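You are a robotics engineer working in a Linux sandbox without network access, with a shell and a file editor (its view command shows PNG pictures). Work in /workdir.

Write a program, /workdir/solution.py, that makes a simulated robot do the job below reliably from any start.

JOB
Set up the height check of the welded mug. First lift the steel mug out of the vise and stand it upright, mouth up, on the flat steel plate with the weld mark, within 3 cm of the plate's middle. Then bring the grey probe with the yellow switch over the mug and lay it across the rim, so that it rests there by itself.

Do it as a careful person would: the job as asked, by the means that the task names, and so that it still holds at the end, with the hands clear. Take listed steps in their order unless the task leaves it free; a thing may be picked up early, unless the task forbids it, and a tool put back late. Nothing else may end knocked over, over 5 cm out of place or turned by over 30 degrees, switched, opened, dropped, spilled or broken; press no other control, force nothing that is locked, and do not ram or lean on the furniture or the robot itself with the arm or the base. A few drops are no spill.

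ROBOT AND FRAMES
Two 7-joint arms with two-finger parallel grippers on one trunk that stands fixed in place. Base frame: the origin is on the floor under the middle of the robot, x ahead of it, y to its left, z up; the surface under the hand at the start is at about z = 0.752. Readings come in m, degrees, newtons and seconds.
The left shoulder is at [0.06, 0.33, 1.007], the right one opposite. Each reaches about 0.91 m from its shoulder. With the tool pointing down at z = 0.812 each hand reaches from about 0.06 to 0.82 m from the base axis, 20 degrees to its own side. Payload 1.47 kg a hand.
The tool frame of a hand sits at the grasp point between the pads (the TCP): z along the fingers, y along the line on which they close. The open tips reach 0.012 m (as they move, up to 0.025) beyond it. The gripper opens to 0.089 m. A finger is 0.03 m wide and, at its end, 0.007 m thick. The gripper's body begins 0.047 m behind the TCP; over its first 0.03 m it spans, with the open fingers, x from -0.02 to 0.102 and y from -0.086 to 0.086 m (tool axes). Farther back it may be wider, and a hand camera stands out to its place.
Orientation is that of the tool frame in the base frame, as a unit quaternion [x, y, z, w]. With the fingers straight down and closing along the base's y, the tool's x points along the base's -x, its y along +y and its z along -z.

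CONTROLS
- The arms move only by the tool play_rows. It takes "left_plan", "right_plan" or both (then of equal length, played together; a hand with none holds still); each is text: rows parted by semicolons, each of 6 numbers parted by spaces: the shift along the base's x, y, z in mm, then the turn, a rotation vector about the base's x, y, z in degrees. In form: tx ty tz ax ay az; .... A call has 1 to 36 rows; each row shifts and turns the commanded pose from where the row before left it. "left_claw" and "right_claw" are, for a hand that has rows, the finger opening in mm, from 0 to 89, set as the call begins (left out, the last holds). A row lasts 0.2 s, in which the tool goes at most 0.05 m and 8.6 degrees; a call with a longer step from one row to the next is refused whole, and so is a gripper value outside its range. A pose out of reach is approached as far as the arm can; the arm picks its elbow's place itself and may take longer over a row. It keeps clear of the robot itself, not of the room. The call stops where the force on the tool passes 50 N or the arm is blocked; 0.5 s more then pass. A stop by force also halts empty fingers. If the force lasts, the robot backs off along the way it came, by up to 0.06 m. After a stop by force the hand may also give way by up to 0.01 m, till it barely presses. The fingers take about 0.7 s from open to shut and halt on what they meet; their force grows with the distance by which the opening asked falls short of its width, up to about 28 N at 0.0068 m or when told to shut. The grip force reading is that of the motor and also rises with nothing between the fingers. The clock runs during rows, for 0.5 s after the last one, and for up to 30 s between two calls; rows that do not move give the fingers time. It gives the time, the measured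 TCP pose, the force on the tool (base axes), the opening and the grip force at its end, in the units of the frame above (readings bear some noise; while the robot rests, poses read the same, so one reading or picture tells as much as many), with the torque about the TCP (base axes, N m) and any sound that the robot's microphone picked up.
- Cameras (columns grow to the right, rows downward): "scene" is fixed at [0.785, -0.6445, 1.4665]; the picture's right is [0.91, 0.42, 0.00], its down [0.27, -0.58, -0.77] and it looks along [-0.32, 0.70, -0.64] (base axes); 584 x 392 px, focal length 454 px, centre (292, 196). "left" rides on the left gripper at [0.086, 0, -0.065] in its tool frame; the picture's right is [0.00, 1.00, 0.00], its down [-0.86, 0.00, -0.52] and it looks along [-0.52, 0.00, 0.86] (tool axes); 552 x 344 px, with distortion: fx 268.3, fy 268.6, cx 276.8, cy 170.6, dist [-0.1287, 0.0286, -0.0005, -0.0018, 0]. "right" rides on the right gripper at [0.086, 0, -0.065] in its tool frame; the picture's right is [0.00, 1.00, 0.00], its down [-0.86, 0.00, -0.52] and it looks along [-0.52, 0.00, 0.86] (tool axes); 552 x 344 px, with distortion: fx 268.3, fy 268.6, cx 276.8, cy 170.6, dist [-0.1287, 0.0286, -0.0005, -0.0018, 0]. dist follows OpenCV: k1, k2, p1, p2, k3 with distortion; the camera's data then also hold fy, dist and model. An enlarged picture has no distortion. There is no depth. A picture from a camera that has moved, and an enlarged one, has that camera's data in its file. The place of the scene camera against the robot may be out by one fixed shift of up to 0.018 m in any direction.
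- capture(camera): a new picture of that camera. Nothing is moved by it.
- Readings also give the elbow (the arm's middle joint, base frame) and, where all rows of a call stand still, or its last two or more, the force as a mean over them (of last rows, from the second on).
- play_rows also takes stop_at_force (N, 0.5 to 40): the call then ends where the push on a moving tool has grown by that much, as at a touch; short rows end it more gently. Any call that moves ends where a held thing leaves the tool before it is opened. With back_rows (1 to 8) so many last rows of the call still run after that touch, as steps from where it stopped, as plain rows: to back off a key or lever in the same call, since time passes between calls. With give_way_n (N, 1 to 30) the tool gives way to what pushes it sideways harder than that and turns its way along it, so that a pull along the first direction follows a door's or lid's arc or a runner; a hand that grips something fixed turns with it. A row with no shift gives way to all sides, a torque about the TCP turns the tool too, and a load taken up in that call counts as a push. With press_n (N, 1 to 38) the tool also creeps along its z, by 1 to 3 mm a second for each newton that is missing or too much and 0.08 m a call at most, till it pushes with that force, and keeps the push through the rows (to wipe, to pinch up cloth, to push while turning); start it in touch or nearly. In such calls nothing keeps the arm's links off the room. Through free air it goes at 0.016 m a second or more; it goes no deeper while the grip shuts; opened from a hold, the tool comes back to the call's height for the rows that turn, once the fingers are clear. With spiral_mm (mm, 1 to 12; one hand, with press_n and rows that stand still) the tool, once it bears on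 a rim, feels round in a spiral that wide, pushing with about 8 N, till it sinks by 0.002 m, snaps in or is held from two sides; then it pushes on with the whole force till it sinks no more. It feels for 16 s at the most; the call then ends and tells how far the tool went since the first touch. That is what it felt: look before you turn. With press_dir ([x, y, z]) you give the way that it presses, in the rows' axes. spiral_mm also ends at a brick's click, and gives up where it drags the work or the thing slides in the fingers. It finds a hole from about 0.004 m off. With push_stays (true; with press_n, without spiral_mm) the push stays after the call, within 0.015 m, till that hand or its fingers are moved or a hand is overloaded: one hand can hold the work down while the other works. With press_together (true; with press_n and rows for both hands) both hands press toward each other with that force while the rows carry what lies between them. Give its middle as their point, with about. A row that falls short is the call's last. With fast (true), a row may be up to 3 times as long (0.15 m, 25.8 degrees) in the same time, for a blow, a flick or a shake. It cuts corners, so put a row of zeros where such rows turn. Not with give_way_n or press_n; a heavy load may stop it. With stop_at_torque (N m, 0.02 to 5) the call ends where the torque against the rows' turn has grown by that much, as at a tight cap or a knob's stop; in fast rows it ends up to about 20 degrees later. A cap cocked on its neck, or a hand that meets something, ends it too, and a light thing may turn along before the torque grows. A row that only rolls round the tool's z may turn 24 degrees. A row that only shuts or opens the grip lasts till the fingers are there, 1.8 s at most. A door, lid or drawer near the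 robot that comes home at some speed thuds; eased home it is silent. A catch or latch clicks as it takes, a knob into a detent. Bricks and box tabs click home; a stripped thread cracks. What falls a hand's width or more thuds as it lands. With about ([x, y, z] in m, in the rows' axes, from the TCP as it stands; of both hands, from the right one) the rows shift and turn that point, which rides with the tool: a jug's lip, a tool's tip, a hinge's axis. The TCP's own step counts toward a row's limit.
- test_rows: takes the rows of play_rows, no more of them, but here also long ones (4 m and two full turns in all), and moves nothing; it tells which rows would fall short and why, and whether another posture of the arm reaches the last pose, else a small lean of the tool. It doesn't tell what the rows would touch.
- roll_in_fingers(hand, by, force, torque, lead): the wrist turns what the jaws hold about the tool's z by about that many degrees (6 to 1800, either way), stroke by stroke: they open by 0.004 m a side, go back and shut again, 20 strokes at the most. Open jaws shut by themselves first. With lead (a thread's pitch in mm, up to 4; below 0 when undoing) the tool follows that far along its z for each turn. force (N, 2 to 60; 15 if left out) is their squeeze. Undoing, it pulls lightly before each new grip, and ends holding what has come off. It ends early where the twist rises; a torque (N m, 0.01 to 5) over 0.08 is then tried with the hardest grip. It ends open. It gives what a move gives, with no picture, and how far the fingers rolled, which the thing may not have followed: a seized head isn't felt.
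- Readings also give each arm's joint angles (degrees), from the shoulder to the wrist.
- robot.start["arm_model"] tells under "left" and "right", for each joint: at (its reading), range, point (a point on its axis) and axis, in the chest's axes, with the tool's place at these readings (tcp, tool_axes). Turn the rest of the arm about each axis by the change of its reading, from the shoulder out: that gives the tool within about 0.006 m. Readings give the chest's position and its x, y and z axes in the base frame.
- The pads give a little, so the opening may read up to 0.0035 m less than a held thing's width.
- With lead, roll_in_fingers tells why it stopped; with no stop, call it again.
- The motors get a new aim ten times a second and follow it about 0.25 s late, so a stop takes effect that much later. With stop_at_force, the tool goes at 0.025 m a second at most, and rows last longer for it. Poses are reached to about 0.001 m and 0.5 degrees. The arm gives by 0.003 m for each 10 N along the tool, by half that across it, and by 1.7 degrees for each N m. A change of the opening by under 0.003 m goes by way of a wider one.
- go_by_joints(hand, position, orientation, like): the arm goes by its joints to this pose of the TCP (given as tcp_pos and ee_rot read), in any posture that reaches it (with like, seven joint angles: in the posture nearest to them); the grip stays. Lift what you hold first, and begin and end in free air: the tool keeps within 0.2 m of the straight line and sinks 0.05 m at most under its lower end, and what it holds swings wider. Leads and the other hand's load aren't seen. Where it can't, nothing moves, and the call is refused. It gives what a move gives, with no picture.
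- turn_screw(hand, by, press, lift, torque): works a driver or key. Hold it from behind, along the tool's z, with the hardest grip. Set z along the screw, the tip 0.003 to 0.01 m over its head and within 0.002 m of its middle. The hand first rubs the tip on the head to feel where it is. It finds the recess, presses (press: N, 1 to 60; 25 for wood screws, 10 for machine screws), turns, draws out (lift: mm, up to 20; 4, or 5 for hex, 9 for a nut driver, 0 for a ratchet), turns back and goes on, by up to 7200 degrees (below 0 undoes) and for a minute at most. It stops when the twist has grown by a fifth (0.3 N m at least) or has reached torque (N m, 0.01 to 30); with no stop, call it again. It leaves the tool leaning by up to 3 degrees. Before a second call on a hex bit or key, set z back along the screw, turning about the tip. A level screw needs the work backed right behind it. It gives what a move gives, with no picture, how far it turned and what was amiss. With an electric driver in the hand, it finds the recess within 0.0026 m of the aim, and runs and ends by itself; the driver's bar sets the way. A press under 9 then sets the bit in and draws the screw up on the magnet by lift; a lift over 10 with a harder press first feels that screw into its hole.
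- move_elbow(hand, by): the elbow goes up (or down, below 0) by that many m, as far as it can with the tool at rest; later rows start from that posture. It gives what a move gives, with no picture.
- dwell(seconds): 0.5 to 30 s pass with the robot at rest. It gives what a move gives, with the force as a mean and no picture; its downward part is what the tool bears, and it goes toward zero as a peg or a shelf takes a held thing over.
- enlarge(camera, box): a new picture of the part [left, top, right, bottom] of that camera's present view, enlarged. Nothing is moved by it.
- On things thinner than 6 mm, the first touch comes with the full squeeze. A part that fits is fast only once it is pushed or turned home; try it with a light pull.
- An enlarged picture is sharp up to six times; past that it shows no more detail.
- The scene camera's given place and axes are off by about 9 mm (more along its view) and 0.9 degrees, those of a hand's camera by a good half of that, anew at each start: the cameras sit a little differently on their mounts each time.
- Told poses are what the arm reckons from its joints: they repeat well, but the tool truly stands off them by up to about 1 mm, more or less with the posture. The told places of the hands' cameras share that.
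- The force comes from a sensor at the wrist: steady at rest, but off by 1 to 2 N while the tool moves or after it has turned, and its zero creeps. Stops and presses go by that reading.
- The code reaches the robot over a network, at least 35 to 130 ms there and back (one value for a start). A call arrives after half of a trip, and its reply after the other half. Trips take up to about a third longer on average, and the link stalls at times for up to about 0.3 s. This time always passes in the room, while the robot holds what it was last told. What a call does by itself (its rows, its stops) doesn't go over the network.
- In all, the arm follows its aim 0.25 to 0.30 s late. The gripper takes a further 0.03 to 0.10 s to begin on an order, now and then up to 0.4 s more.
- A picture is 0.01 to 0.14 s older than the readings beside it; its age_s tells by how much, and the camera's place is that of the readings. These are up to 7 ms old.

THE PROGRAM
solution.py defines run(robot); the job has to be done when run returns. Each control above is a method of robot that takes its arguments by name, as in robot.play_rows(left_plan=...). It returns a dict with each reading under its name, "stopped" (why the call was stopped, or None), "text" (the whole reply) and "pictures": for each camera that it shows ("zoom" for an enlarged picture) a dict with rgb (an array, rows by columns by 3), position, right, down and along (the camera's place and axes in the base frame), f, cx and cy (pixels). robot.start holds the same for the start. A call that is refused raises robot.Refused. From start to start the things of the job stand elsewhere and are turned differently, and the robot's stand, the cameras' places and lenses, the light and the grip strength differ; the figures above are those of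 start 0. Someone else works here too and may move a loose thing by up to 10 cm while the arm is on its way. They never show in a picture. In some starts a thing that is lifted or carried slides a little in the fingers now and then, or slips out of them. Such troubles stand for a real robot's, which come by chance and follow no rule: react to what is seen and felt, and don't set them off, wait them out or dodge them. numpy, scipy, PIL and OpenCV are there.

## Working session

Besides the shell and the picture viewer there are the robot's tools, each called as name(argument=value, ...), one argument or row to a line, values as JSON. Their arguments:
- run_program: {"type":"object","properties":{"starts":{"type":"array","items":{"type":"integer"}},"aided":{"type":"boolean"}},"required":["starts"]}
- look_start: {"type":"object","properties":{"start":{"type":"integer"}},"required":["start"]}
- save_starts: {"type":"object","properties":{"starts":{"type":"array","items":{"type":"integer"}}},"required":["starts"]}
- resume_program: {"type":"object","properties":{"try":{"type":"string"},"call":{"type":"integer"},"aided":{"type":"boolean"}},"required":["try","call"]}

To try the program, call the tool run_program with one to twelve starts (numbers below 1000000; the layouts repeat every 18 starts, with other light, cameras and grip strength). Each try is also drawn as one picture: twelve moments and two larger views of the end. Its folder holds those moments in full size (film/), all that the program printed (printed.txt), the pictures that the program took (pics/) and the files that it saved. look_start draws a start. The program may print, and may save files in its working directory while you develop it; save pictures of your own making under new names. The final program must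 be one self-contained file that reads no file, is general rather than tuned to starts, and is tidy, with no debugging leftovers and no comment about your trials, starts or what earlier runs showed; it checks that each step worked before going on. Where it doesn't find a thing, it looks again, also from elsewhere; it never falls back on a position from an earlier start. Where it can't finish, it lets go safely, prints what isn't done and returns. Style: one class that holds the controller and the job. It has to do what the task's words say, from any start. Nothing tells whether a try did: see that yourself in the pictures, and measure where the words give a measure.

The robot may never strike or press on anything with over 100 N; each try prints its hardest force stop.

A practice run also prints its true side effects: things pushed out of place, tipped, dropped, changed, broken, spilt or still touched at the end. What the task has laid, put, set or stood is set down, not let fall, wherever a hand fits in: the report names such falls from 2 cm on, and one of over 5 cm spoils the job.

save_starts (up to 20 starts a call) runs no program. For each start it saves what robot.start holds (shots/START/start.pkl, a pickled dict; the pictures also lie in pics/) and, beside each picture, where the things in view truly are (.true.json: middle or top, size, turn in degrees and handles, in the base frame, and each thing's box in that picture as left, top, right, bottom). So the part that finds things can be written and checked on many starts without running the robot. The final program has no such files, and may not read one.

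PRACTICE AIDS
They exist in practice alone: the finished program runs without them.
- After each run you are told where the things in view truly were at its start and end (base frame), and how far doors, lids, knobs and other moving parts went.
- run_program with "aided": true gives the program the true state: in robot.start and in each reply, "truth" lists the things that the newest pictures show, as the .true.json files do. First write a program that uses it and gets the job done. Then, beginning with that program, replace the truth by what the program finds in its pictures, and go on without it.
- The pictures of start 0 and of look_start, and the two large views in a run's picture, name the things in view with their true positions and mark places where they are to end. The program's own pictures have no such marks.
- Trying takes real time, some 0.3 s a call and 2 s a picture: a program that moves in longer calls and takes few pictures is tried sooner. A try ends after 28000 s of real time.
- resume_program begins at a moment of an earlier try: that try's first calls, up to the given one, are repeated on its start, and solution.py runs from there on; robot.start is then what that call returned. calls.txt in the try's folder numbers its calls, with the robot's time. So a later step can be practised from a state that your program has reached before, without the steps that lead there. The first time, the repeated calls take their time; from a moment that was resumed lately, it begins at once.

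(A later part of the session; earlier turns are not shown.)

```bash
cd /workdir/dev; ls; cat build.sh; wc -l s0_head.py s1_eyes.py s2_arms.py s3_job.py tail.py; cat s0_head.py
```

```text
base.py
build.sh
c1.py
drop.py
dropm.py
dropp.py
e1.py
e2.py
e3.py
e4.py
e5.py
k1.py
mont.py
off.py
rel.py
replay.py
s0_head.py
s1_eyes.py
s2_arms.py
s3_job.py
sl.py
t1.py
t10.py
t11.py
t12.py
t13.py
t14.py
t15.py
t16.py
t17.py
t18.py
t19.py
t2.py
t3.py
t4.py
t5.py
t6.py
t7.py
t8.py
t9.py
tail.py
tr.py
v1.py
x1.py
x2.py
#!/bin/bash
# build.sh [dev]
cd /workdir/dev; cat s0_head.py s1_eyes.py s2_arms.py s3_job.py > ../solution.py
if [ -n "$1" ]; then cat tail.py >> ../solution.py; for f in "${@:2}"; do cat $f >> ../solution.py; done; fi
python -c "compile(open('/workdir/solution.py').read(),'s','exec')" && wc -l ../solution.py
  319 s0_head.py
  459 s1_eyes.py
  206 s2_arms.py
  275 s3_job.py
   58 tail.py
 1317 total
"""Stand the steel mug on the weld test plate and lay the height probe across its rim.

Things are found by matching their outlines in several pictures at once, after the cameras have
been trued on the hole grid of the table. Poses are 4 x 4 matrices in the base frame; lengths are
in metres and angles in degrees.
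"""
import contextlib
import functools
import itertools
from types import SimpleNamespace

import cv2
import numpy as np
from scipy.spatial import KDTree
from scipy.spatial.transform import Rotation

X, Y, Z = np.eye(3)
NONE = np.zeros(3)
HANDS = {"left": 1, "right": -1}
CARRIED = ("probe", "mug")

TABLE = 0.752
HOLE_PITCH = 0.05
PLATE = np.array([0.140, 0.100, 0.012])     # frame: middle, x along the weld
PROBE = np.array([0.135, 0.040, 0.030])     # frame: middle of the body, x to the nose, z to the display
MUG_RADIUS, MUG_HEIGHT = 0.035, 0.110       # frame: middle of the body, z to the mouth, x to the handle
HANDLE_REACH, HANDLE_WIDTH = 0.074, 0.015
PROBE_BALANCE = 0.008                       # from the middle of its body toward the nose
TIPPED_ROLL = 38                            # from level; less than that at which it balances on an edge
PLATE_TOP = TABLE + PLATE[2]
RIM = PLATE_TOP + MUG_HEIGHT
VISE_TOP = TABLE + 0.092
VISE_AXIS = TABLE + 0.0845                  # height of the mug's axis in the vise
VISE_OVERHANG = 0.020                       # of the mug's mouth, before the jaws

CLUTTER_TOP = TABLE + 0.105                 # what else stands on the table is lower than this
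SAFE_HEIGHT = TABLE + 0.280                 # for moves by joints
APPROACH = 0.08
FULLY_OPEN = 0.089
PLATE_TOLERANCE, RIM_TOLERANCE = 0.020, 0.016
ROUNDS, PATIENCE = 20, 5                    # steps in all; times that one setback may come
LEAST_POINTS = {"plate": 16, "probe": 35, "mug": 18, "pendant": 30}    # for a fit in a new place

EDGE_BINS = 12                              # channels of a feature map: edge directions, then these
YELLOW, SLATE, NOT_SLATE, VISIBLE = range(EDGE_BINS, EDGE_BINS + 4)
COLOUR_CHANCE = {YELLOW: 35, SLATE: 35, NOT_SLATE: 80}
BORDER = 16                                 # pixels by which a drawn outline may be slid over a map


def unit(v):
    v = np.asarray(v)
    return v / (np.linalg.norm(v, axis=-1, keepdims=True) + 1e-9)


def shift(offset):
    pose = np.eye(4)
    pose[:3, 3] = offset
    return pose


def turn(axis, degrees):
    return nudge(np.r_[NONE, np.radians(degrees) * unit(axis)])


def nudge(steps):
    """Poses from rows of a shift and a rotation vector in radians."""
    steps = np.asarray(steps, float)
    poses = np.zeros(steps.shape[:-1] + (4, 4))
    poses[..., :3, :3] = Rotation.from_rotvec(steps[..., 3:]).as_matrix()
    poses[..., :3, 3] = steps[..., :3]
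    poses[..., 3, 3] = 1
    return poses


def frame(origin, z, x):
    """The pose with this z axis whose x axis is nearest to x."""
    pose, z = shift(origin), unit(z)
    y = unit(np.cross(z, x))
    pose[:3, :3] = np.column_stack([np.cross(y, z), y, z])
    return pose


def place(pose, points):
    return points @ pose[:3, :3].T + pose[:3, 3]


def between(a, b):
    """The shift and the rotation vector (degrees), in base axes, that lead from pose a to pose b."""
    return b[:3, 3] - a[:3, 3], Rotation.from_matrix(b[:3, :3] @ a[:3, :3].T).as_rotvec(degrees=True)


def apart(a, b):
    """The distance and the angle between two poses."""
    return tuple(np.linalg.norm(part) for part in between(a, b))


def beside(a, b):
    """The level distance between two poses."""
    return np.linalg.norm(a[:2, 3] - b[:2, 3])


def blend(a, b, shifted, turned):
    """Pose a, shifted and turned by these shares of the way to pose b."""
    offset, rotation = between(a, b)
    return shift(a[:3, 3] + shifted * offset) @ nudge(np.r_[NONE, turned * np.radians(rotation)]) @ shift(-a[:3, 3]) @ a


def glide(poses, pace, swing):
    """The path through the poses, in steps of at most this length and angle."""
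    path = [poses[0]]
    for a, b in zip(poses, poses[1:]):
        distance, angle = apart(a, b)
        count = int(max(distance / pace, angle / swing)) + 1
        path += [blend(a, b, k / count, k / count) for k in range(1, count + 1)]
    return path


def headings(pose, step, low=0, high=360):
    """The pose turned about the vertical through its origin."""
    origin = shift(pose[:3, 3])
    return [origin @ turn(Z, angle) @ np.linalg.inv(origin) @ pose for angle in range(low, high, step)]


def pinhole(fx, fy, centre):
    return np.array([[fx, 0, centre[0]], [0, fy, centre[1]], [0, 0, 1]])


def lattice(*axes):
    return np.array(list(itertools.product(*axes)), float)


def block(low, high):
    """Points spread through a box."""
    return lattice(*np.linspace(low, high, 3).T)


def ball(centre, radius):
    return centre + radius * unit(block([-1] * 3, [1] * 3))


def ring(count, first=0.0, last=360.0):
    """Pairs of the outward and the forward direction along an arc about z."""
    angles = np.radians(first + (np.arange(count) + 0.5) * (last - first) / count)
    return [(X * np.cos(a) + Y * np.sin(a), Y * np.cos(a) - X * np.sin(a)) for a in angles]


def mark(point, along=X, faces=NONE, backs=NONE, swell=0.0, weight=1.0, channel=-1, margin=0.0):
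    """One sample of an outline, in sight where the normal `faces` is turned to the eye (less
    `margin`) and `backs` away from it. On a round surface it lies `swell` beside its point."""
    return np.r_[point, along, faces, backs, swell, weight, channel, margin].astype(np.float32)


def stroke(a, b, **kind):
    count = max(2, round(np.linalg.norm(b - a) / 0.01))
    return [mark(a + (b - a) * (i + 0.5) / count, unit(b - a), **kind) for i in range(count)]


def rectangle(middle, half_x, half_y, **kind):
    corners = [middle + [sx * half_x, sy * half_y, 0] for sx, sy in ((1, 1), (-1, 1), (-1, -1), (1, -1))]
    return [m for i in range(4) for m in stroke(corners[i - 1], corners[i], **kind)]


def plate_outline():
    half = PLATE / 2
    marks = rectangle(half[2] * Z, half[0], half[1])
    for side, along in ((X, Y), (-X, Y), (Y, X), (-Y, X)):
        foot = (side - Z) * half
        marks += stroke(foot - along * half, foot + along * half, faces=side, margin=-0.3, weight=0.4)
    return np.array(marks + stroke(half[2] * Z - 0.045 * X, half[2] * Z + 0.045 * X, weight=0.6))


def probe_outline():
    rounding = 0.004
    core = PROBE / 2 - rounding
    top = PROBE[2] / 2
    marks = []
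    for faces, backs in itertools.permutations((X, -X, Y, -Y, Z, -Z), 2):
        if faces @ backs == 0:
            middle, along = (faces + backs) * core, np.cross(faces, backs)
            ends = middle - along * core, middle + along * core
            marks += stroke(*ends, faces=faces, backs=backs, swell=rounding)
            marks += stroke(*ends, faces=faces, backs=backs, swell=0.001, channel=SLATE, weight=0.8)[1::2]
            marks += stroke(*ends, faces=faces, backs=backs, swell=0.012, channel=NOT_SLATE, weight=1.6)[1::3]
    marks += rectangle(np.array([0.0245, 0, top]), 0.034, 0.0115, faces=Z, margin=-0.15, weight=1.5)
    marks += [mark([-0.048, 0, top + 0.005] + 0.007 * out, faces=Z, margin=0.5, channel=YELLOW, weight=3.0)
              for out, _ in ring(6)]
    marks += [mark((faces + x * X) * PROBE / 2, faces=faces, margin=-0.2, channel=SLATE, weight=2.0)
              for faces in (-Z, Y, -Y) for x in (-0.85, -0.7, 0.7, 0.85)]
    nose, tip = PROBE[0] / 2 * X, (PROBE[0] / 2 + 0.016) * X
    marks += [m for a, b in ((nose, tip), (tip, nose)) for m in stroke(a, b, faces=X, margin=0.6, swell=0.009, weight=2.0)]
    marks += [mark(tip + 0.009 * out[[2, 0, 1]], along[[2, 0, 1]], faces=out[[2, 0, 1]]) for out, along in ring(10)]
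    return np.array(marks)


def pendant_outline():
    """The teach pendant, which is only kept clear of. Frame: on the table under its display, y to its stop button."""
    face = 0.058 * Z
    marks = rectangle(face, 0.064, 0.042, weight=1.5) + rectangle(face - 0.112 * Y, 0.064, 0.062)
    for side in (1, -1):
        marks += stroke(face + [side * 0.080, -0.050, 0], face + [side * 0.080, 0.080, 0])
    marks += [mark([0.056, 0.064, 0.069] + 0.014 * out, faces=out, channel=YELLOW, weight=3.0) for out, _ in ring(6)]
    return np.array(marks)


def mug_outline(handle):
    half, rounding = MUG_HEIGHT / 2, 0.004
    marks = []
    for out, along in ring(24):
        rim = (MUG_RADIUS - 0.0005) * out + half * Z
        marks += [mark(rim, along, faces=Z, weight=1.5), mark(rim, along, faces=out, backs=Z, weight=1.5)]
        foot = (MUG_RADIUS - rounding) * out - (half - rounding) * Z
        marks += [mark(foot, along, faces=out, backs=-Z, swell=rounding),
                  mark(foot, -along, faces=-Z, backs=out, swell=rounding)]
    for end in (1, -1):
        marks += stroke(-end * (half - rounding) * Z, end * (half - rounding) * Z, swell=MUG_RADIUS, weight=0.8)
    if handle:
        bow = 0.0265
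        for side, (out, along) in itertools.product((1, -1), ring(9, -105, 105)):
            point = [HANDLE_REACH - bow + bow * out[0], side * HANDLE_WIDTH / 2, 0.002 + bow * out[1]]
            marks.append(mark(point, along[[0, 2, 1]], faces=X, margin=0.6, weight=0.7))
    return np.array(marks)


OUTLINES = {"plate": plate_outline(), "probe": probe_outline(), "pendant": pendant_outline(),
            "mug": mug_outline(handle=True), "cup": mug_outline(handle=False)}
SOLIDS = {
    "plate": [block(-PLATE / 2, PLATE / 2)],
    "probe": [block(-PROBE / 2, PROBE / 2), block([-0.060, -0.012, 0.015], [-0.032, 0.012, 0.030]),
              block([0.067, -0.008, -0.008], [0.084, 0.008, 0.008])],
    "mug": [np.array([MUG_RADIUS * out + z * MUG_HEIGHT * Z for out, _ in ring(16) for z in (-0.5, 0, 0.5)]),
            block([MUG_RADIUS, -HANDLE_WIDTH / 2, -0.024], [HANDLE_REACH, HANDLE_WIDTH / 2, 0.028])],
    "vise": [block([TABLE - VISE_AXIS, low, -0.055], [top, high, MUG_HEIGHT / 2 - VISE_OVERHANG])
             for low, high, top in ((-0.28, -0.036, VISE_TOP - VISE_AXIS), (0.036, 0.06, VISE_TOP - VISE_AXIS),
                                    (-0.06, 0.06, -MUG_RADIUS))],
    "pendant": [block([-0.082, -0.055, 0], [0.088, 0.085, 0.067]), block([-0.066, -0.176, 0], [0.066, -0.055, 0.062]),
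                block([0.036, 0.044, 0.067], [0.076, 0.084, 0.095]), block([-0.07, 0.054, 0.067], [-0.044, 0.08, 0.085])]}

TWINS = {"mug": [turn(X, end) for end in (0, 180)],     # turns after which a thing looks much the same
         "probe": [turn(Z, end) @ turn(X, roll) for end in (0, 180) for roll in (0, 90, 180, 270)]}


def spacing(points, solids):
    """The least distance of the points from the box about a solid; either may be a stack."""
    low, high = solids.min(axis=-2, keepdims=True), solids.max(axis=-2, keepdims=True)
    return np.linalg.norm(points - np.clip(points, low, high), axis=-1).min(axis=-1)


@functools.cache
def hand_solids(gap):
    """Point sets in the tool frame: two fingertips, two knuckles, two links, body, camera, wrist."""
    tip = fingertip(gap)
    parts = [([-0.015, 0, -0.015], [0.015, 0.008, tip]), ([-0.015, 0, -0.047], [0.015, 0.020, tip - 0.030]),
             ([-0.020, -gap / 2, -0.090], [0.020, 0.040, -0.047])]
    solids = [(block(low, high) + gap / 2 * Y) * [1, side, 1] for low, high in parts for side in (1, -1)]
    return np.array(solids + [block([-0.038, -0.050, -0.160], [0.038, 0.050, -0.075]),
                              block([0.065, -0.025, -0.110], [0.102, 0.025, -0.047]),
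                              block([-0.045, -0.045, -0.290], [0.045, 0.045, -0.160])])


def fingertip(gap):
    """How far the tips reach beyond the TCP at this opening."""
    return 0.025 - 0.013 * (gap / FULLY_OPEN) ** 3


def finger_reach(gap, lean):
    """How far the leading corner of the tips is beyond the TCP, along a line at this angle to the tool."""
    return fingertip(gap) * np.cos(np.radians(lean)) + 0.015 * np.sin(np.radians(lean))


def lowest(name, pose):
    """The height of the lowest point of a thing's body."""
    return place(pose, SOLIDS[name][0])[:, 2].min()


def resting(name, pose, height=TABLE):
    """The pose, raised or lowered until the thing touches this height."""
    return shift((height - lowest(name, pose)) * Z) @ pose


def usual_rests(name):
    """The poses in which a thing lies flat, wherever on the table that may be."""
    if name == "plate":
        return [headings(resting(name, np.eye(4)), 10, high=180)]
    if name == "pendant":
        return [headings(resting(name, np.eye(4)), 6)]
    if name == "probe":
        turns = [turn(X, roll) for roll in (0, 90, -90)] + [turn(Y, 9) @ turn(X, 180)]
        return [headings(resting(name, pose, TABLE + 0.002), 10) for pose in turns]
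    return [headings(frame(VISE_AXIS * Z, -X, Z), 10, -80, 90), [resting(name, np.eye(4), TABLE + 0.006)],
            headings(resting(name, frame(NONE, X, Z), TABLE + 0.003), 10)]


def odd_rests(name):
    """The poses in which a fallen thing may lean on something or lie on the vise."""
    if name == "probe":
        turns = [turn(Y, pitch) @ turn(X, roll) for roll in (0, 90, 180, -90) for pitch in (0, 15, -15, 35, -35, 65, -65)]
        level = turns[::7]
    else:
        turns = [turn(Y, pitch) for pitch in range(-165, -10, 15)]
        level = [frame(NONE, -X, Z)]
    raised = [resting(name, pose, height) for pose in level for height in (VISE_AXIS - MUG_RADIUS, VISE_TOP)]
    return [sum((headings(pose, 15) for pose in poses), []) for poses in ([resting(name, pose) for pose in turns], raised)]


def levelled(name, pose):
    """The pose made exactly level on the surface that the thing rests on, or None if it doesn't."""
    if name == "mug" and abs(pose[2, 2]) < 0.7:
        pose = frame(pose[:3, 3], pose[:3, 2], Z)
    axis = np.abs(pose[2, :3]).argmax()
    up = pose[:3, axis] * np.sign(pose[2, axis])
    askew = np.ptp(SOLIDS[name][0], axis=0) * (pose[:3, :3].T @ (Z - up))
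    if np.abs(askew).max() > 0.009 or (name == "probe" and pose[2, 2] < -0.7):
        return None
    pose = shift(pose[:3, 3]) @ nudge(np.r_[NONE, np.cross(up, Z)]) @ shift(-pose[:3, 3]) @ pose
    surfaces = [TABLE, PLATE_TOP, VISE_AXIS - MUG_RADIUS, VISE_TOP, RIM] if name in CARRIED else [TABLE]
    height = min(surfaces, key=lambda height: abs(height - lowest(name, pose)))
    return resting(name, pose, height) if abs(height - lowest(name, pose)) < 0.006 else None
```

```bash
cd /workdir/dev; cat s1_eyes.py
```

```text
class HeightCheck:
    """The controller and the job."""

    def __init__(self, robot):
        self.robot = robot
        self.troubles = (RuntimeError, robot.Refused)
        self.state = dict(robot.start)
        self.chain = {hand: self.read_chain(hand) for hand in HANDS}
        self.command = {hand: self.tool(hand) for hand in HANDS}
        self.mounts = {camera: np.zeros(6) for camera in (*HANDS, "scene")}
        self.grid = None
        self.grid_views = []
        self.scene_registered = False
        self.bare = None                    # holes seen, where the table is bare
        self.first_views = {camera: self.make_view(camera, robot.start["pictures"][camera]) for camera in self.mounts}
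        self.lens_on_tool = {hand: np.linalg.inv(self.tool(hand)) @ self.first_views[hand].told for hand in HANDS}
        self.known = {}                     # where each thing was last seen
        self.vise = None                    # frame: the mug's first place, z to its mouth, x up
        self.mug_touched = False
        self.load = None                    # what a hand holds
        self.set_down = set()               # things that a hand has put where they are
        self.fallen = set()                 # things that have slipped, and may lie askew
        self.setbacks = []
        self.random = np.random.default_rng(0)

    # ------------------------------------------------------------------ readings

    def call(self, control, **arguments):
        reply = getattr(self.robot, control)(**arguments)
        self.state.update(reply)
        return reply

    def tool(self, hand):
        pose = shift(self.state[hand + "_tcp_pos"])
        pose[:3, :3] = Rotation.from_quat(self.state[hand + "_ee_rot"]).as_matrix()
        return pose

    def gap(self, hand):
        return self.state[hand + "_finger_gap"]

    def joints(self, hand):
        return np.radians(self.state[hand + "_joint angles"])

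    def read_chain(self, hand):
        model = self.state["arm_model"][hand]
        axes = np.array(self.state["chest axes"])
        chest = frame(self.state["chest position"], axes[2], axes[0])
        low, high = np.radians(model["range"]).T
        return SimpleNamespace(
            at=np.radians(model["at"]), low=low, high=high, points=place(chest, np.array(model["point"])),
            axes=unit(model["axis"]) @ chest[:3, :3].T,
            tool=chest @ frame(model["tcp"], model["tool_axes"][2], model["tool_axes"][0]))

    def forward(self, hand, joints):
        """The tool's pose, and a point on each joint's axis and its direction."""
        chain = self.chain[hand]
        links = nudge(np.c_[np.zeros((7, 3)), chain.axes * (joints - chain.at)[:, None]])
        links[:, :3, 3] = chain.points - np.einsum("nij,nj->ni", links[:, :3, :3], chain.points)
        links = np.array(list(itertools.accumulate(links, np.matmul)))
        points = np.einsum("nij,nj->ni", links[:, :3, :3], chain.points) + links[:, :3, 3]
        return links[-1] @ chain.tool, points, np.einsum("nij,nj->ni", links[:, :3, :3], chain.axes)

    # ------------------------------------------------------------------ cameras

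    def make_view(self, camera, picture):
        """A picture without distortion, with the robot's own parts masked out."""
        rgb, f = np.ascontiguousarray(picture["rgb"]), picture["f"]
        centre = np.array([picture["cx"], picture["cy"]]) - 0.5
        free = np.ones(rgb.shape[:2], np.uint8)
        if np.any(picture.get("dist", 0)):
            border = np.array([44, 24])
            lens = pinhole(f, picture.get("fy", f), centre)
            centre = centre + border
            size = tuple(int(n) for n in rgb.shape[1::-1] + 2 * border)
            warp = cv2.initUndistortRectifyMap(lens, np.array(picture["dist"], float), None, pinhole(f, f, centre),
                                               size, cv2.CV_32FC1)
            rgb = cv2.remap(rgb, *warp, cv2.INTER_CUBIC, borderMode=cv2.BORDER_REPLICATE)
            free = cv2.remap(free, *warp, cv2.INTER_NEAREST)
        view = SimpleNamespace(camera=camera, rgb=rgb, f=f, centre=centre, free=free, features={}, evidence={},
                               told=frame(picture["position"], picture["along"], picture["right"]))
        for hand in HANDS:
            solids = [place(self.tool(hand), solid) for solid in hand_solids(self.gap(hand))]
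            if hand == camera:
                solids = solids[:4]
            else:
                points = self.forward(hand, self.joints(hand))[1][[1, 3, 4, 6]]
                solids += [np.r_[ball(a, 0.06), ball(b, 0.06)] for a, b in zip(points, points[1:])]
            self.mask(view, solids)
        return view

    def mask(self, view, solids):
        for solid in solids:
            pixels, depth = self.project(view, solid)
            if (depth > 0.01).sum() > 2:
                hull = cv2.convexHull(np.clip(pixels[depth > 0.01], -9000, 9000).astype(np.int32))
                cv2.fillConvexPoly(view.free, hull, 0)
                cv2.polylines(view.free, [hull], True, 0, 7)

    def screened(self, view, name, pose):
        """The view with those known things masked out that stand between the camera and a thing at this pose."""
        view = SimpleNamespace(**{**vars(view), "free": view.free.copy(), "evidence": {}})
        for where, solids in self.obstacles(name, None):
            eye, spot = place(np.linalg.inv(where), np.array([self.eye(view)[:3, 3], pose[:3, 3]]))
            for solid in solids:
                nearest = np.clip(spot, solid.min(axis=0), solid.max(axis=0))
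                if (eye - nearest) @ (spot - nearest) < 0:
                    self.mask(view, [place(where, solid)])
        return view

    def eye(self, view):
        return view.told @ nudge(self.mounts[view.camera])

    def project(self, view, points):
        eye = self.eye(view)
        local = (points - eye[:3, 3]) @ eye[:3, :3]
        return view.centre + view.f * local[..., :2] / np.maximum(local[..., 2:], 1e-3), local[..., 2]

    def find_holes(self, view):
        """The rays, in the camera's frame, to the small spots on the table that may be its holes."""
        eye, step, size = self.eye(view), 0.002, (600, 1000)
        plane = np.linalg.inv(eye)[:3] @ [[step, 0, 0], [0, step, -1], [0, 0, TABLE], [0, 0, 1]]
        warp = pinhole(view.f, view.f, view.centre) @ plane
        grey = cv2.GaussianBlur(cv2.cvtColor(view.rgb, cv2.COLOR_RGB2GRAY), (0, 0), 0.5)
        top = cv2.warpPerspective(grey, warp, size, flags=cv2.INTER_LINEAR | cv2.WARP_INVERSE_MAP)
        free = cv2.warpPerspective(view.free, warp, size, flags=cv2.INTER_NEAREST | cv2.WARP_INVERSE_MAP)
        ground = cv2.medianBlur(top, 9).astype(np.float32)
        spots = cv2.GaussianBlur(np.sqrt(np.maximum(np.abs(top - ground) / (ground + 15) - 0.03, 0)), (0, 0), 1.6)
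        around = cv2.circle(np.zeros((17, 17), np.uint8), (8, 8), 7, 1, 2)
        peaks = (spots == cv2.dilate(spots, np.ones((9, 9)))) & (spots > 1.8 * cv2.dilate(spots, around))
        peaks &= (spots > 0.08) & (cv2.erode(free, np.ones((13, 13))) > 0)
        near = (np.argwhere(peaks[2:-2, 2:-2])[:, None] + lattice(range(5), range(5))).astype(int)
        weights = spots[near[..., 0], near[..., 1], None] ** 2
        middles = (near * weights).sum(axis=1) / weights.sum(axis=1)
        rays = unit(np.c_[middles[:, ::-1], np.ones(len(middles))] @ plane.T)
        return rays[(rays[:, 2] > 0) & (rays @ eye[2, :3] < -0.5)]

    @staticmethod
    def on_table(eye, rays):
        rays = rays @ eye[:3, :3].T
        return (eye[:3, 3] + rays * ((TABLE - eye[2, 3]) / rays[:, 2:]))[:, :2]

    @staticmethod
    def grid_phase(spots, angle):
        """The mean phase of spots on a hole grid turned by angle (radians), for its two axes."""
        axes = np.array([[np.cos(angle), -np.sin(angle)], [np.sin(angle), np.cos(angle)]])
        return np.exp(2j * np.pi * spots @ axes / HOLE_PITCH), axes

    def true_cameras(self, views):
        """Estimate how each camera sits on its mount, so that all holes seen so far lie on one grid."""
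        for view in views:
            view = SimpleNamespace(camera=view.camera, told=view.told, f=view.f, holes=self.find_holes(view))
            if len(view.holes) < 15:
                continue
            spots = self.on_table(self.eye(view), view.holes)
            spots = spots[np.argsort(np.linalg.norm(spots - np.median(spots, axis=0), axis=1))[:40]]
            if self.grid is None and view.camera != "scene":
                angle = max(np.radians(np.arange(0, 90, 0.5)),
                            key=lambda a: np.abs(self.grid_phase(spots, a)[0].mean(axis=0)).min())
                phase = self.grid_phase(spots, angle)[0].mean(axis=0)
                if np.abs(phase).min() > 0.5:
                    self.grid = np.r_[np.angle(phase), angle]
            if self.grid is None:
                continue
            if view.camera == "scene" and not self.mounts["scene"].any():
                phase, axes = self.grid_phase(spots, self.grid[2])
                off = np.angle(phase.mean(axis=0) * np.exp(-1j * self.grid[:2])) * HOLE_PITCH / (2 * np.pi)
                self.mounts["scene"][:3] = -view.told[:2, :3].T @ axes @ off
            self.grid_views.append(view)
        if self.grid_views:
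            self.fit_grid()

    def fit_grid(self):
        cameras = list(self.mounts)
        spread = np.r_[[9.0] * 3, np.ravel([[0.02] * 3 + [0.02] * 3 if camera == "scene"
                                            else [0.004] * 3 + [0.007] * 3 for camera in cameras])]

        def misses(values):
            mounts, rows = dict(zip(cameras, nudge(values[3:].reshape(-1, 6)))), []
            for view in self.grid_views:
                eye = view.told @ mounts[view.camera]
                spots = self.on_table(eye, view.holes)
                off = np.angle(self.grid_phase(spots, values[2])[0] * np.exp(-1j * values[:2]))
                far = np.linalg.norm(spots - eye[:2, 3], axis=1, keepdims=True) ** 2 / (eye[2, 3] - TABLE)
                rows.append(off * HOLE_PITCH / (2 * np.pi) / (0.001 + (far + eye[2, 3] - TABLE) / view.f))
            return np.concatenate(rows)

        values = np.r_[self.grid, np.ravel([self.mounts[camera] for camera in cameras])]
        for tolerance in (4, 4, 3, 2, 2, 1, 1, 0.7, 0.7):
            now = misses(values)
            slopes = np.array([(misses(values + 1e-7 * e) - now).ravel() * 1e7 for e in np.eye(len(values))]).T
            weights = np.repeat(1 / (1 + (now ** 2).sum(axis=1) / tolerance ** 2) ** 2, 2)
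            pull = np.r_[NONE, values[3:]] / spread ** 2
            values -= np.linalg.solve(slopes.T * weights @ slopes + np.diag(spread ** -2),
                                      slopes.T @ (weights * now.ravel()) + pull)
        self.grid = values[:3]
        self.mounts = dict(zip(cameras, values[3:].reshape(-1, 6)))
        spots = np.concatenate([self.on_table(self.eye(view), view.holes) for view in self.grid_views])
        self.bare = KDTree(spots[np.linalg.norm(misses(values), axis=1) < 1])

    def register_scene(self, view):
        """The grid places the scene camera only up to whole pitches; the things found settle that."""
        steps = lattice(range(-2, 3), range(-2, 3), [0]) * HOLE_PITCH @ turn(Z, np.degrees(self.grid[2]))[:3, :3].T
        fits = sum(self.score(name, nudge(np.c_[steps, 0 * steps]) @ pose, [view], 0.006)[:, 0]
                   for name, pose in self.known.items())
        self.mounts["scene"][:3] -= steps[np.argmax(fits)] @ view.told[:3, :3]
        self.scene_registered = True

    def look(self, camera, point=None, radius=0.17):
        """A new view: the whole picture, or enlarged about the point. None where that is out of sight."""
        if point is not None:
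            first = self.robot.start["pictures"][camera]
            told = self.first_views[camera].told if camera == "scene" else self.tool(camera) @ self.lens_on_tool[camera]
            local = place(np.linalg.inv(told), point)
            size = np.array(first["rgb"].shape[1::-1])
            middle = [first["cx"], first["cy"]] + first["f"] * local[:2] / max(local[2], 1e-3)
            half = size / size[1] * first["f"] * radius / np.linalg.norm(local)
            if np.any(np.abs(middle - size / 2) > size / 2 + 0.3 * half):
                return None
            if half[1] < 0.4 * size[1]:
                middle = np.clip(middle, half, size - half)
                box = np.r_[middle - half, middle + half].astype(int).tolist()
                return self.make_view(camera, self.call("enlarge", camera=camera, box=box)["pictures"]["zoom"])
        view = self.make_view(camera, self.call("capture", camera=camera)["pictures"][camera])
        self.true_cameras([view])
        return view

    def look_at(self, point=None):
        cameras = ("scene", *HANDS) if self.scene_registered else HANDS
        return [view for view in (self.look(camera, point) for camera in cameras) if view]

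    # ------------------------------------------------------------------ matching outlines

    @staticmethod
    def features(view, shrink):
        """For each pixel, the strength of straight edges of each direction, how yellow and how slate grey it is."""
        rgb = cv2.resize(view.rgb, None, fx=1 / shrink, fy=1 / shrink, interpolation=cv2.INTER_AREA)
        red, green, blue = cv2.split(cv2.GaussianBlur(rgb.astype(np.float32), (0, 0), 0.6))
        yellow = (np.minimum(red, green) - blue - np.abs(red - 1.25 * green)) / (red + green + blue + 30)
        cool = cv2.GaussianBlur((blue - red) / (blue + red + 20), (0, 0), 1.2)
        usual = np.median(cool[np.abs(green - 130) <= max(90, np.abs(green - 130).min())])
        slate = np.interp(cool - usual, [0.015, 0.045, 0.16, 0.22], [0, 1, 1, 0]) * np.clip((200 - green) / 40, 0, 1)
        light = np.log(red + green + blue + 60)
        dx, dy = cv2.Scharr(light, -1, 1, 0) / 32, cv2.Scharr(light, -1, 0, 1) / 32
        square = dx * dx + dy * dy + 1e-10
        ys, xs = np.mgrid[-5:6, -5:6]
        layers = []
        for angle in np.arange(EDGE_BINS, dtype=np.float32) * np.pi / EDGE_BINS:
            cos, sin = np.cos(angle), np.sin(angle)
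            edge = dy * cos - dx * sin
            edge *= np.square(edge * edge / square)
            line = np.exp(-((xs * cos + ys * sin) / 3.0) ** 2 / 2 - ((ys * cos - xs * sin) / 0.5) ** 2 / 2)
            layers.append(cv2.filter2D(edge / (np.abs(edge) + 0.04), -1, line / line.sum()))
        layers += [np.clip((yellow - 0.06) / 0.1, 0, 1), slate, 1 - slate]
        return [cv2.convertScaleAbs(layer, alpha=100) for layer in layers]

    def evidence(self, view, shrink, reach):
        """For each channel and pixel, in hundredths, how much speaks for or against a mark within reach."""
        if shrink not in view.features:
            view.features[shrink] = self.features(view, shrink)
        if (shrink, reach) not in view.evidence:
            free = cv2.resize(view.free, view.features[shrink][0].shape[::-1], interpolation=cv2.INTER_NEAREST)
            layers = []
            for channel, layer in enumerate(view.features[shrink]):
                layer = grown = layer * free
                for step in range(1, reach + 1):
                    grown = cv2.dilate(grown, cv2.getStructuringElement(step % 2, (3, 3)))
                    layer = np.maximum(layer, cv2.convertScaleAbs(grown, alpha=1 - (step / (reach + 1.5)) ** 2))
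                chance = COLOUR_CHANCE.get(channel) or cv2.convertScaleAbs(cv2.blur(layer, (25, 25)), alpha=0.6, beta=15)
                layers.append((layer - chance) * free)
            layers = np.array(layers + [100 * free]).view(np.int8)
            view.evidence[shrink, reach] = np.pad(layers, ((0, 0), (2 * BORDER,) * 2, (2 * BORDER,) * 2))
        return view.evidence[shrink, reach]

    def score(self, outline, poses, views, slack, offsets=NONE[None], channel=None):
        """How well the outline fits all views, give or take slack, for each pose moved by each offset."""
        total = np.zeros((len(poses), len(offsets)), np.float32)
        for view in views:
            eye = self.eye(view)
            local = (np.linalg.inv(eye) @ poses).astype(np.float32)
            before = np.nonzero(local[:, 2, 3] > 0.04)[0]
            if not len(before):
                continue
            pixel = np.median(local[before, 2, 3]) / view.f
            shrink = 2 ** int(np.clip(np.log2(slack / 3 / pixel) + 0.5, 0, 3))
            evidence = self.evidence(view, shrink, min(4, int(slack / (pixel * shrink) + 0.3)))
            size, scale = np.array(evidence.shape[:0:-1])[:, None], np.float32(view.f / shrink)
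            centre = ((view.centre[:, None] + 0.5) / shrink + 2 * BORDER).astype(np.float32)
            for part in np.array_split(before, len(before) // 400 + 1):
                spots, channels, weights = self.draw(outline, local[part])
                pixels = (spots * scale + centre).clip(BORDER, size - BORDER - 1).astype(np.intp)
                index = ((channel or channels) * size[1] + pixels[:, 1]) * size[0] + pixels[:, 0]
                origin = local[part, :3, 3:]
                moved = origin + (offsets @ eye[:3, :3]).T
                steps = np.rint((moved[:, :2] / moved[:, 2:] - origin[:, :2] / origin[:, 2:]) * scale)
                steps = steps.clip(-BORDER, BORDER).astype(np.intp)
                found = evidence.take(index[:, None] + (steps[:, 1] * size[0] + steps[:, 0])[..., None])
                total[part] += (found.astype(np.float32) @ weights[..., None])[..., 0] / 100
        return total

    @staticmethod
    def draw(outline, poses):
        """The marks of an outline in poses before a camera of unit focal length: places, channels, weights."""
        marks = OUTLINES[outline].T
        swell, weight, fixed, margin = marks[12:]
        axes, origin = poses[:, :3, :3], poses[:, :3, 3:]
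        spots, along = axes @ marks[:3] + origin, axes @ marks[3:6]
        lens = -(origin.transpose(0, 2, 1) @ axes)[:, 0]
        facing, backing = (lens @ normal - (marks[:3] * normal).sum(axis=0) for normal in (marks[6:9], marks[9:12]))
        outward = np.cross(spots, along, axis=1)
        distance, aside = (np.sqrt(np.einsum("nim,nim->nm", v, v)) for v in (spots, outward))
        shown = (facing + margin * distance >= 0) & (backing <= 0) & (aside > 1.2 * swell)
        spots += outward * (swell / np.sqrt(np.maximum(aside ** 2 - swell ** 2, 1e-6)))[:, None]
        spots = spots[:, :2] / np.maximum(spots[:, 2:], 0.01)
        along = along[:, :2] - spots * along[:, 2:]
        bins = np.arctan2(along[:, 1], along[:, 0]) * (EDGE_BINS / np.pi) + (EDGE_BINS + 0.5)
        channels = np.where(fixed < 0, bins.astype(np.int8) % EDGE_BINS, fixed.astype(np.int8))
        return spots, channels, weight * shown * np.where(fixed < 0, aside / distance, 1)

    def polish(self, outline, pose, views, spread, slacks=(0.006, 0.003, 0.0012), axes=None):
        """The best fit near pose. spread: how far it may be off, along (m) and about (degrees) the axes."""
        axes = shift(pose[:3, 3]) if axes is None else axes
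        spread = np.r_[spread[:3], np.radians(spread[3:])]
        rest = np.linalg.inv(axes) @ pose
        mean, scatter = np.zeros(6), np.eye(6)
        for slack in slacks:
            least = np.minimum(1, slack * np.array([1, 1, 1, 18, 18, 18]) / (spread + 1e-9))
            for round_ in range(5):
                tries = self.random.multivariate_normal(mean, scatter + np.diag(least ** 2) * 0.3 ** (round_ + 0.5), 150)
                fits = self.score(outline, axes @ nudge(tries * spread) @ rest, views, slack)[:, 0]
                best = tries[np.argsort(0.3 * (tries ** 2).sum(axis=1) - fits)[:15]]
                mean, scatter = best.mean(axis=0), np.cov(best.T)
        pose = axes @ nudge(mean * spread) @ rest
        points, sighted = (float(self.score(outline, pose[None], views, slacks[-1], channel=c)[0, 0])
                           for c in (None, VISIBLE))
        return SimpleNamespace(pose=pose, points=points, sighted=sighted, quality=points / (sighted + 10))

    def search(self, outline, rests, views, places, keep=6):
        """The best separate fits of the outline in the poses `rests`, moved about the given places."""
        offsets = lattice(*[np.arange(-2, 3) * 0.008] * 2, [0])
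        poses = np.array([shift(np.r_[spot, 0]) for spot in places]).reshape(-1, 1, 4, 4) @ np.array(rests)
        poses = poses.reshape(-1, 4, 4)
        fits = self.score(outline, poses, views, 0.006, offsets)
        poses[:, :3, 3] += offsets[fits.argmax(axis=1)]
        fits, found = fits.max(axis=1), []
        while len(found) < keep and fits.max(initial=0) > 0:
            best = poses[fits.argmax()].copy()
            found.append(best)
            alike = np.einsum("nij,ij->n", poses[:, :3, :3], best[:3, :3]) > 2.7
            fits[alike & (np.linalg.norm(poses[:, :3, 3] - best[:3, 3], axis=1) < 0.025)] = 0
        return found

    # ------------------------------------------------------------------ finding things

    def fits(self, name, rests, views, places=None, keep=1):
        """Fits from the best of each group of poses at these places. One that sinks into the table counts less."""
        outline = "cup" if name == "mug" else name
        poses = rests if places is None else [pose for group in rests
                                              for pose in self.search(outline, group, views, places, keep)]
        spread = [0.006, 0.006, 0.005, 4, 4, 5] if name in CARRIED else [0.006, 0.006, 0.002, 0, 0, 5]
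        fits = [self.polish(outline, pose, views, spread) for pose in poses]
        for fit in fits:
            solids = np.concatenate(SOLIDS[name][:1 if name == "mug" else None])
            fit.points -= 1000 * max(0, TABLE - 0.004 - place(fit.pose, solids)[:, 2].min())
        return fits

    def places(self, near=None, reach=None):
        """Spots on the table, all that the arms may reach or those about a pose."""
        spots = lattice(np.arange(0.16, 1.0, 0.04), np.arange(-1.0, 1.0, 0.04))
        spots = spots[(np.linalg.norm(spots, axis=1) < 1.05) & (self.bare.query(spots)[0] < 0.13)]
        return spots if near is None else spots[np.linalg.norm(spots - near[:2, 3], axis=1) < reach]

    def find(self, name, views, near, reach=0.14):
        """The best fit of a thing in close views of the place where it is expected, or None."""
        views = [self.screened(view, name, near) for view in views]
        expected = self.fits(name, [near], views)[0]
        fits = [expected] + self.fits(name, usual_rests(name), views, self.places(near, reach), 2)
        if name in CARRIED and max(fit.quality for fit in fits) < (0.26 if name in self.fallen else 0.12):
            fits += self.fits(name, odd_rests(name), views, self.places(near, reach), 4)
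        if name in self.fallen:
            fits += self.fits(name, max(fits, key=lambda fit: fit.points).pose @ TWINS[name], views)
        trusted = expected if near is self.known.get(name) and name not in self.fallen else None
        fit = max(fits, key=lambda fit: fit.points * (1.25 if fit is trusted else 1))
        self.note(name, fits, views)
        points, quality = (10, 0.12) if fit is trusted else (LEAST_POINTS[name], 0.15)
        if fit.points < points or fit.quality < quality:
            return None
        level = levelled(name, fit.pose)
        if level is not None:
            fit.pose = self.polish("cup" if name == "mug" else name, level, views, [0.003, 0.003, 0, 0, 0, 2]).pose
        if name == "mug":
            spins = np.array([fit.pose @ turn(Z, angle) for angle in range(0, 360, 4)])
            spins = spins[spins[:, 2, 3] + HANDLE_REACH * spins[:, 2, 0] > TABLE]
            fit.pose = spins[self.score("mug", spins, views, 0.003)[:, 0].argmax()]
        return fit

    def note(self, name, fits, views):
        pass

    def seek(self, name, views, near=None):
        """Search whole pictures for a thing, and look closely at the likeliest places."""
        guesses = self.fits(name, usual_rests(name), views, self.places(near, 0.4), 3)
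        self.note("seek " + name, guesses, views)
        tried, found = [], []
        for guess in sorted(guesses, key=lambda fit: -fit.points):
            if len(tried) < 3 and all(beside(guess.pose, pose) > 0.06 for pose in tried):
                tried.append(guess.pose)
                fit = self.find(name, self.look_at(guess.pose[:3, 3]), guess.pose, 0.08)
                found += [fit] if fit else []
                if fit and fit.quality > 0.22:
                    break
        return max(found, key=lambda fit: fit.quality, default=None)

    def locate(self, name, views):
        """Bring what is known of a thing up to date. Where it has moved, look until two looks agree."""
        for _ in range(6):
            last = self.known[name]
            fit = self.find(name, views, last) or self.seek(name, self.look_at(), last)
            self.expect(fit, f"the {name} is not where it was")
            self.known[name] = fit.pose
            if beside(last, fit.pose) < 0.005:
                return
            views = self.look_at(fit.pose[:3, 3])
        raise RuntimeError(f"the {name} doesn't stay in one place")

    def vantages(self):
        """Take the hands' cameras from one place to the next; after a setback, first just above where they are."""
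        if self.setbacks:
            for hand in HANDS:
                self.rise(hand)
            yield
        for aims in ((0.0, 0.0), (0.45, -0.45), (0.25, 0.25), (-0.25, -0.25)):
            for hand, aim in zip(HANDS, aims):
                self.watch(hand, [[0.6, aim, TABLE]])
            yield

    def survey(self):
        """Check on the things that are known and seek the others, from new places till all are found."""
        views = [] if self.setbacks else [self.first_views[hand] for hand in HANDS]
        missing = ["plate", "probe", "mug", "pendant"]
        for _ in self.vantages():
            views = self.look_at() + views[:2]
            for name in missing.copy() if self.bare else []:
                last = self.known.get(name)
                fit = last is not None and self.find(name, self.look_at(last[:3, 3]), last)
                fit = fit or self.seek(name, views, last)
                if fit:
                    self.known[name] = fit.pose
                    missing.remove(name)
                if fit and not self.scene_registered:
                    views.append(self.look("scene"))
                    self.register_scene(views[-1])
            for view in views:
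                view.features.clear()
                view.evidence.clear()
            if missing in ([], ["pendant"]):
                return
        self.known = {name: pose for name, pose in self.known.items() if name not in missing}
        raise RuntimeError(f"the {missing[0]} is not in sight")
```

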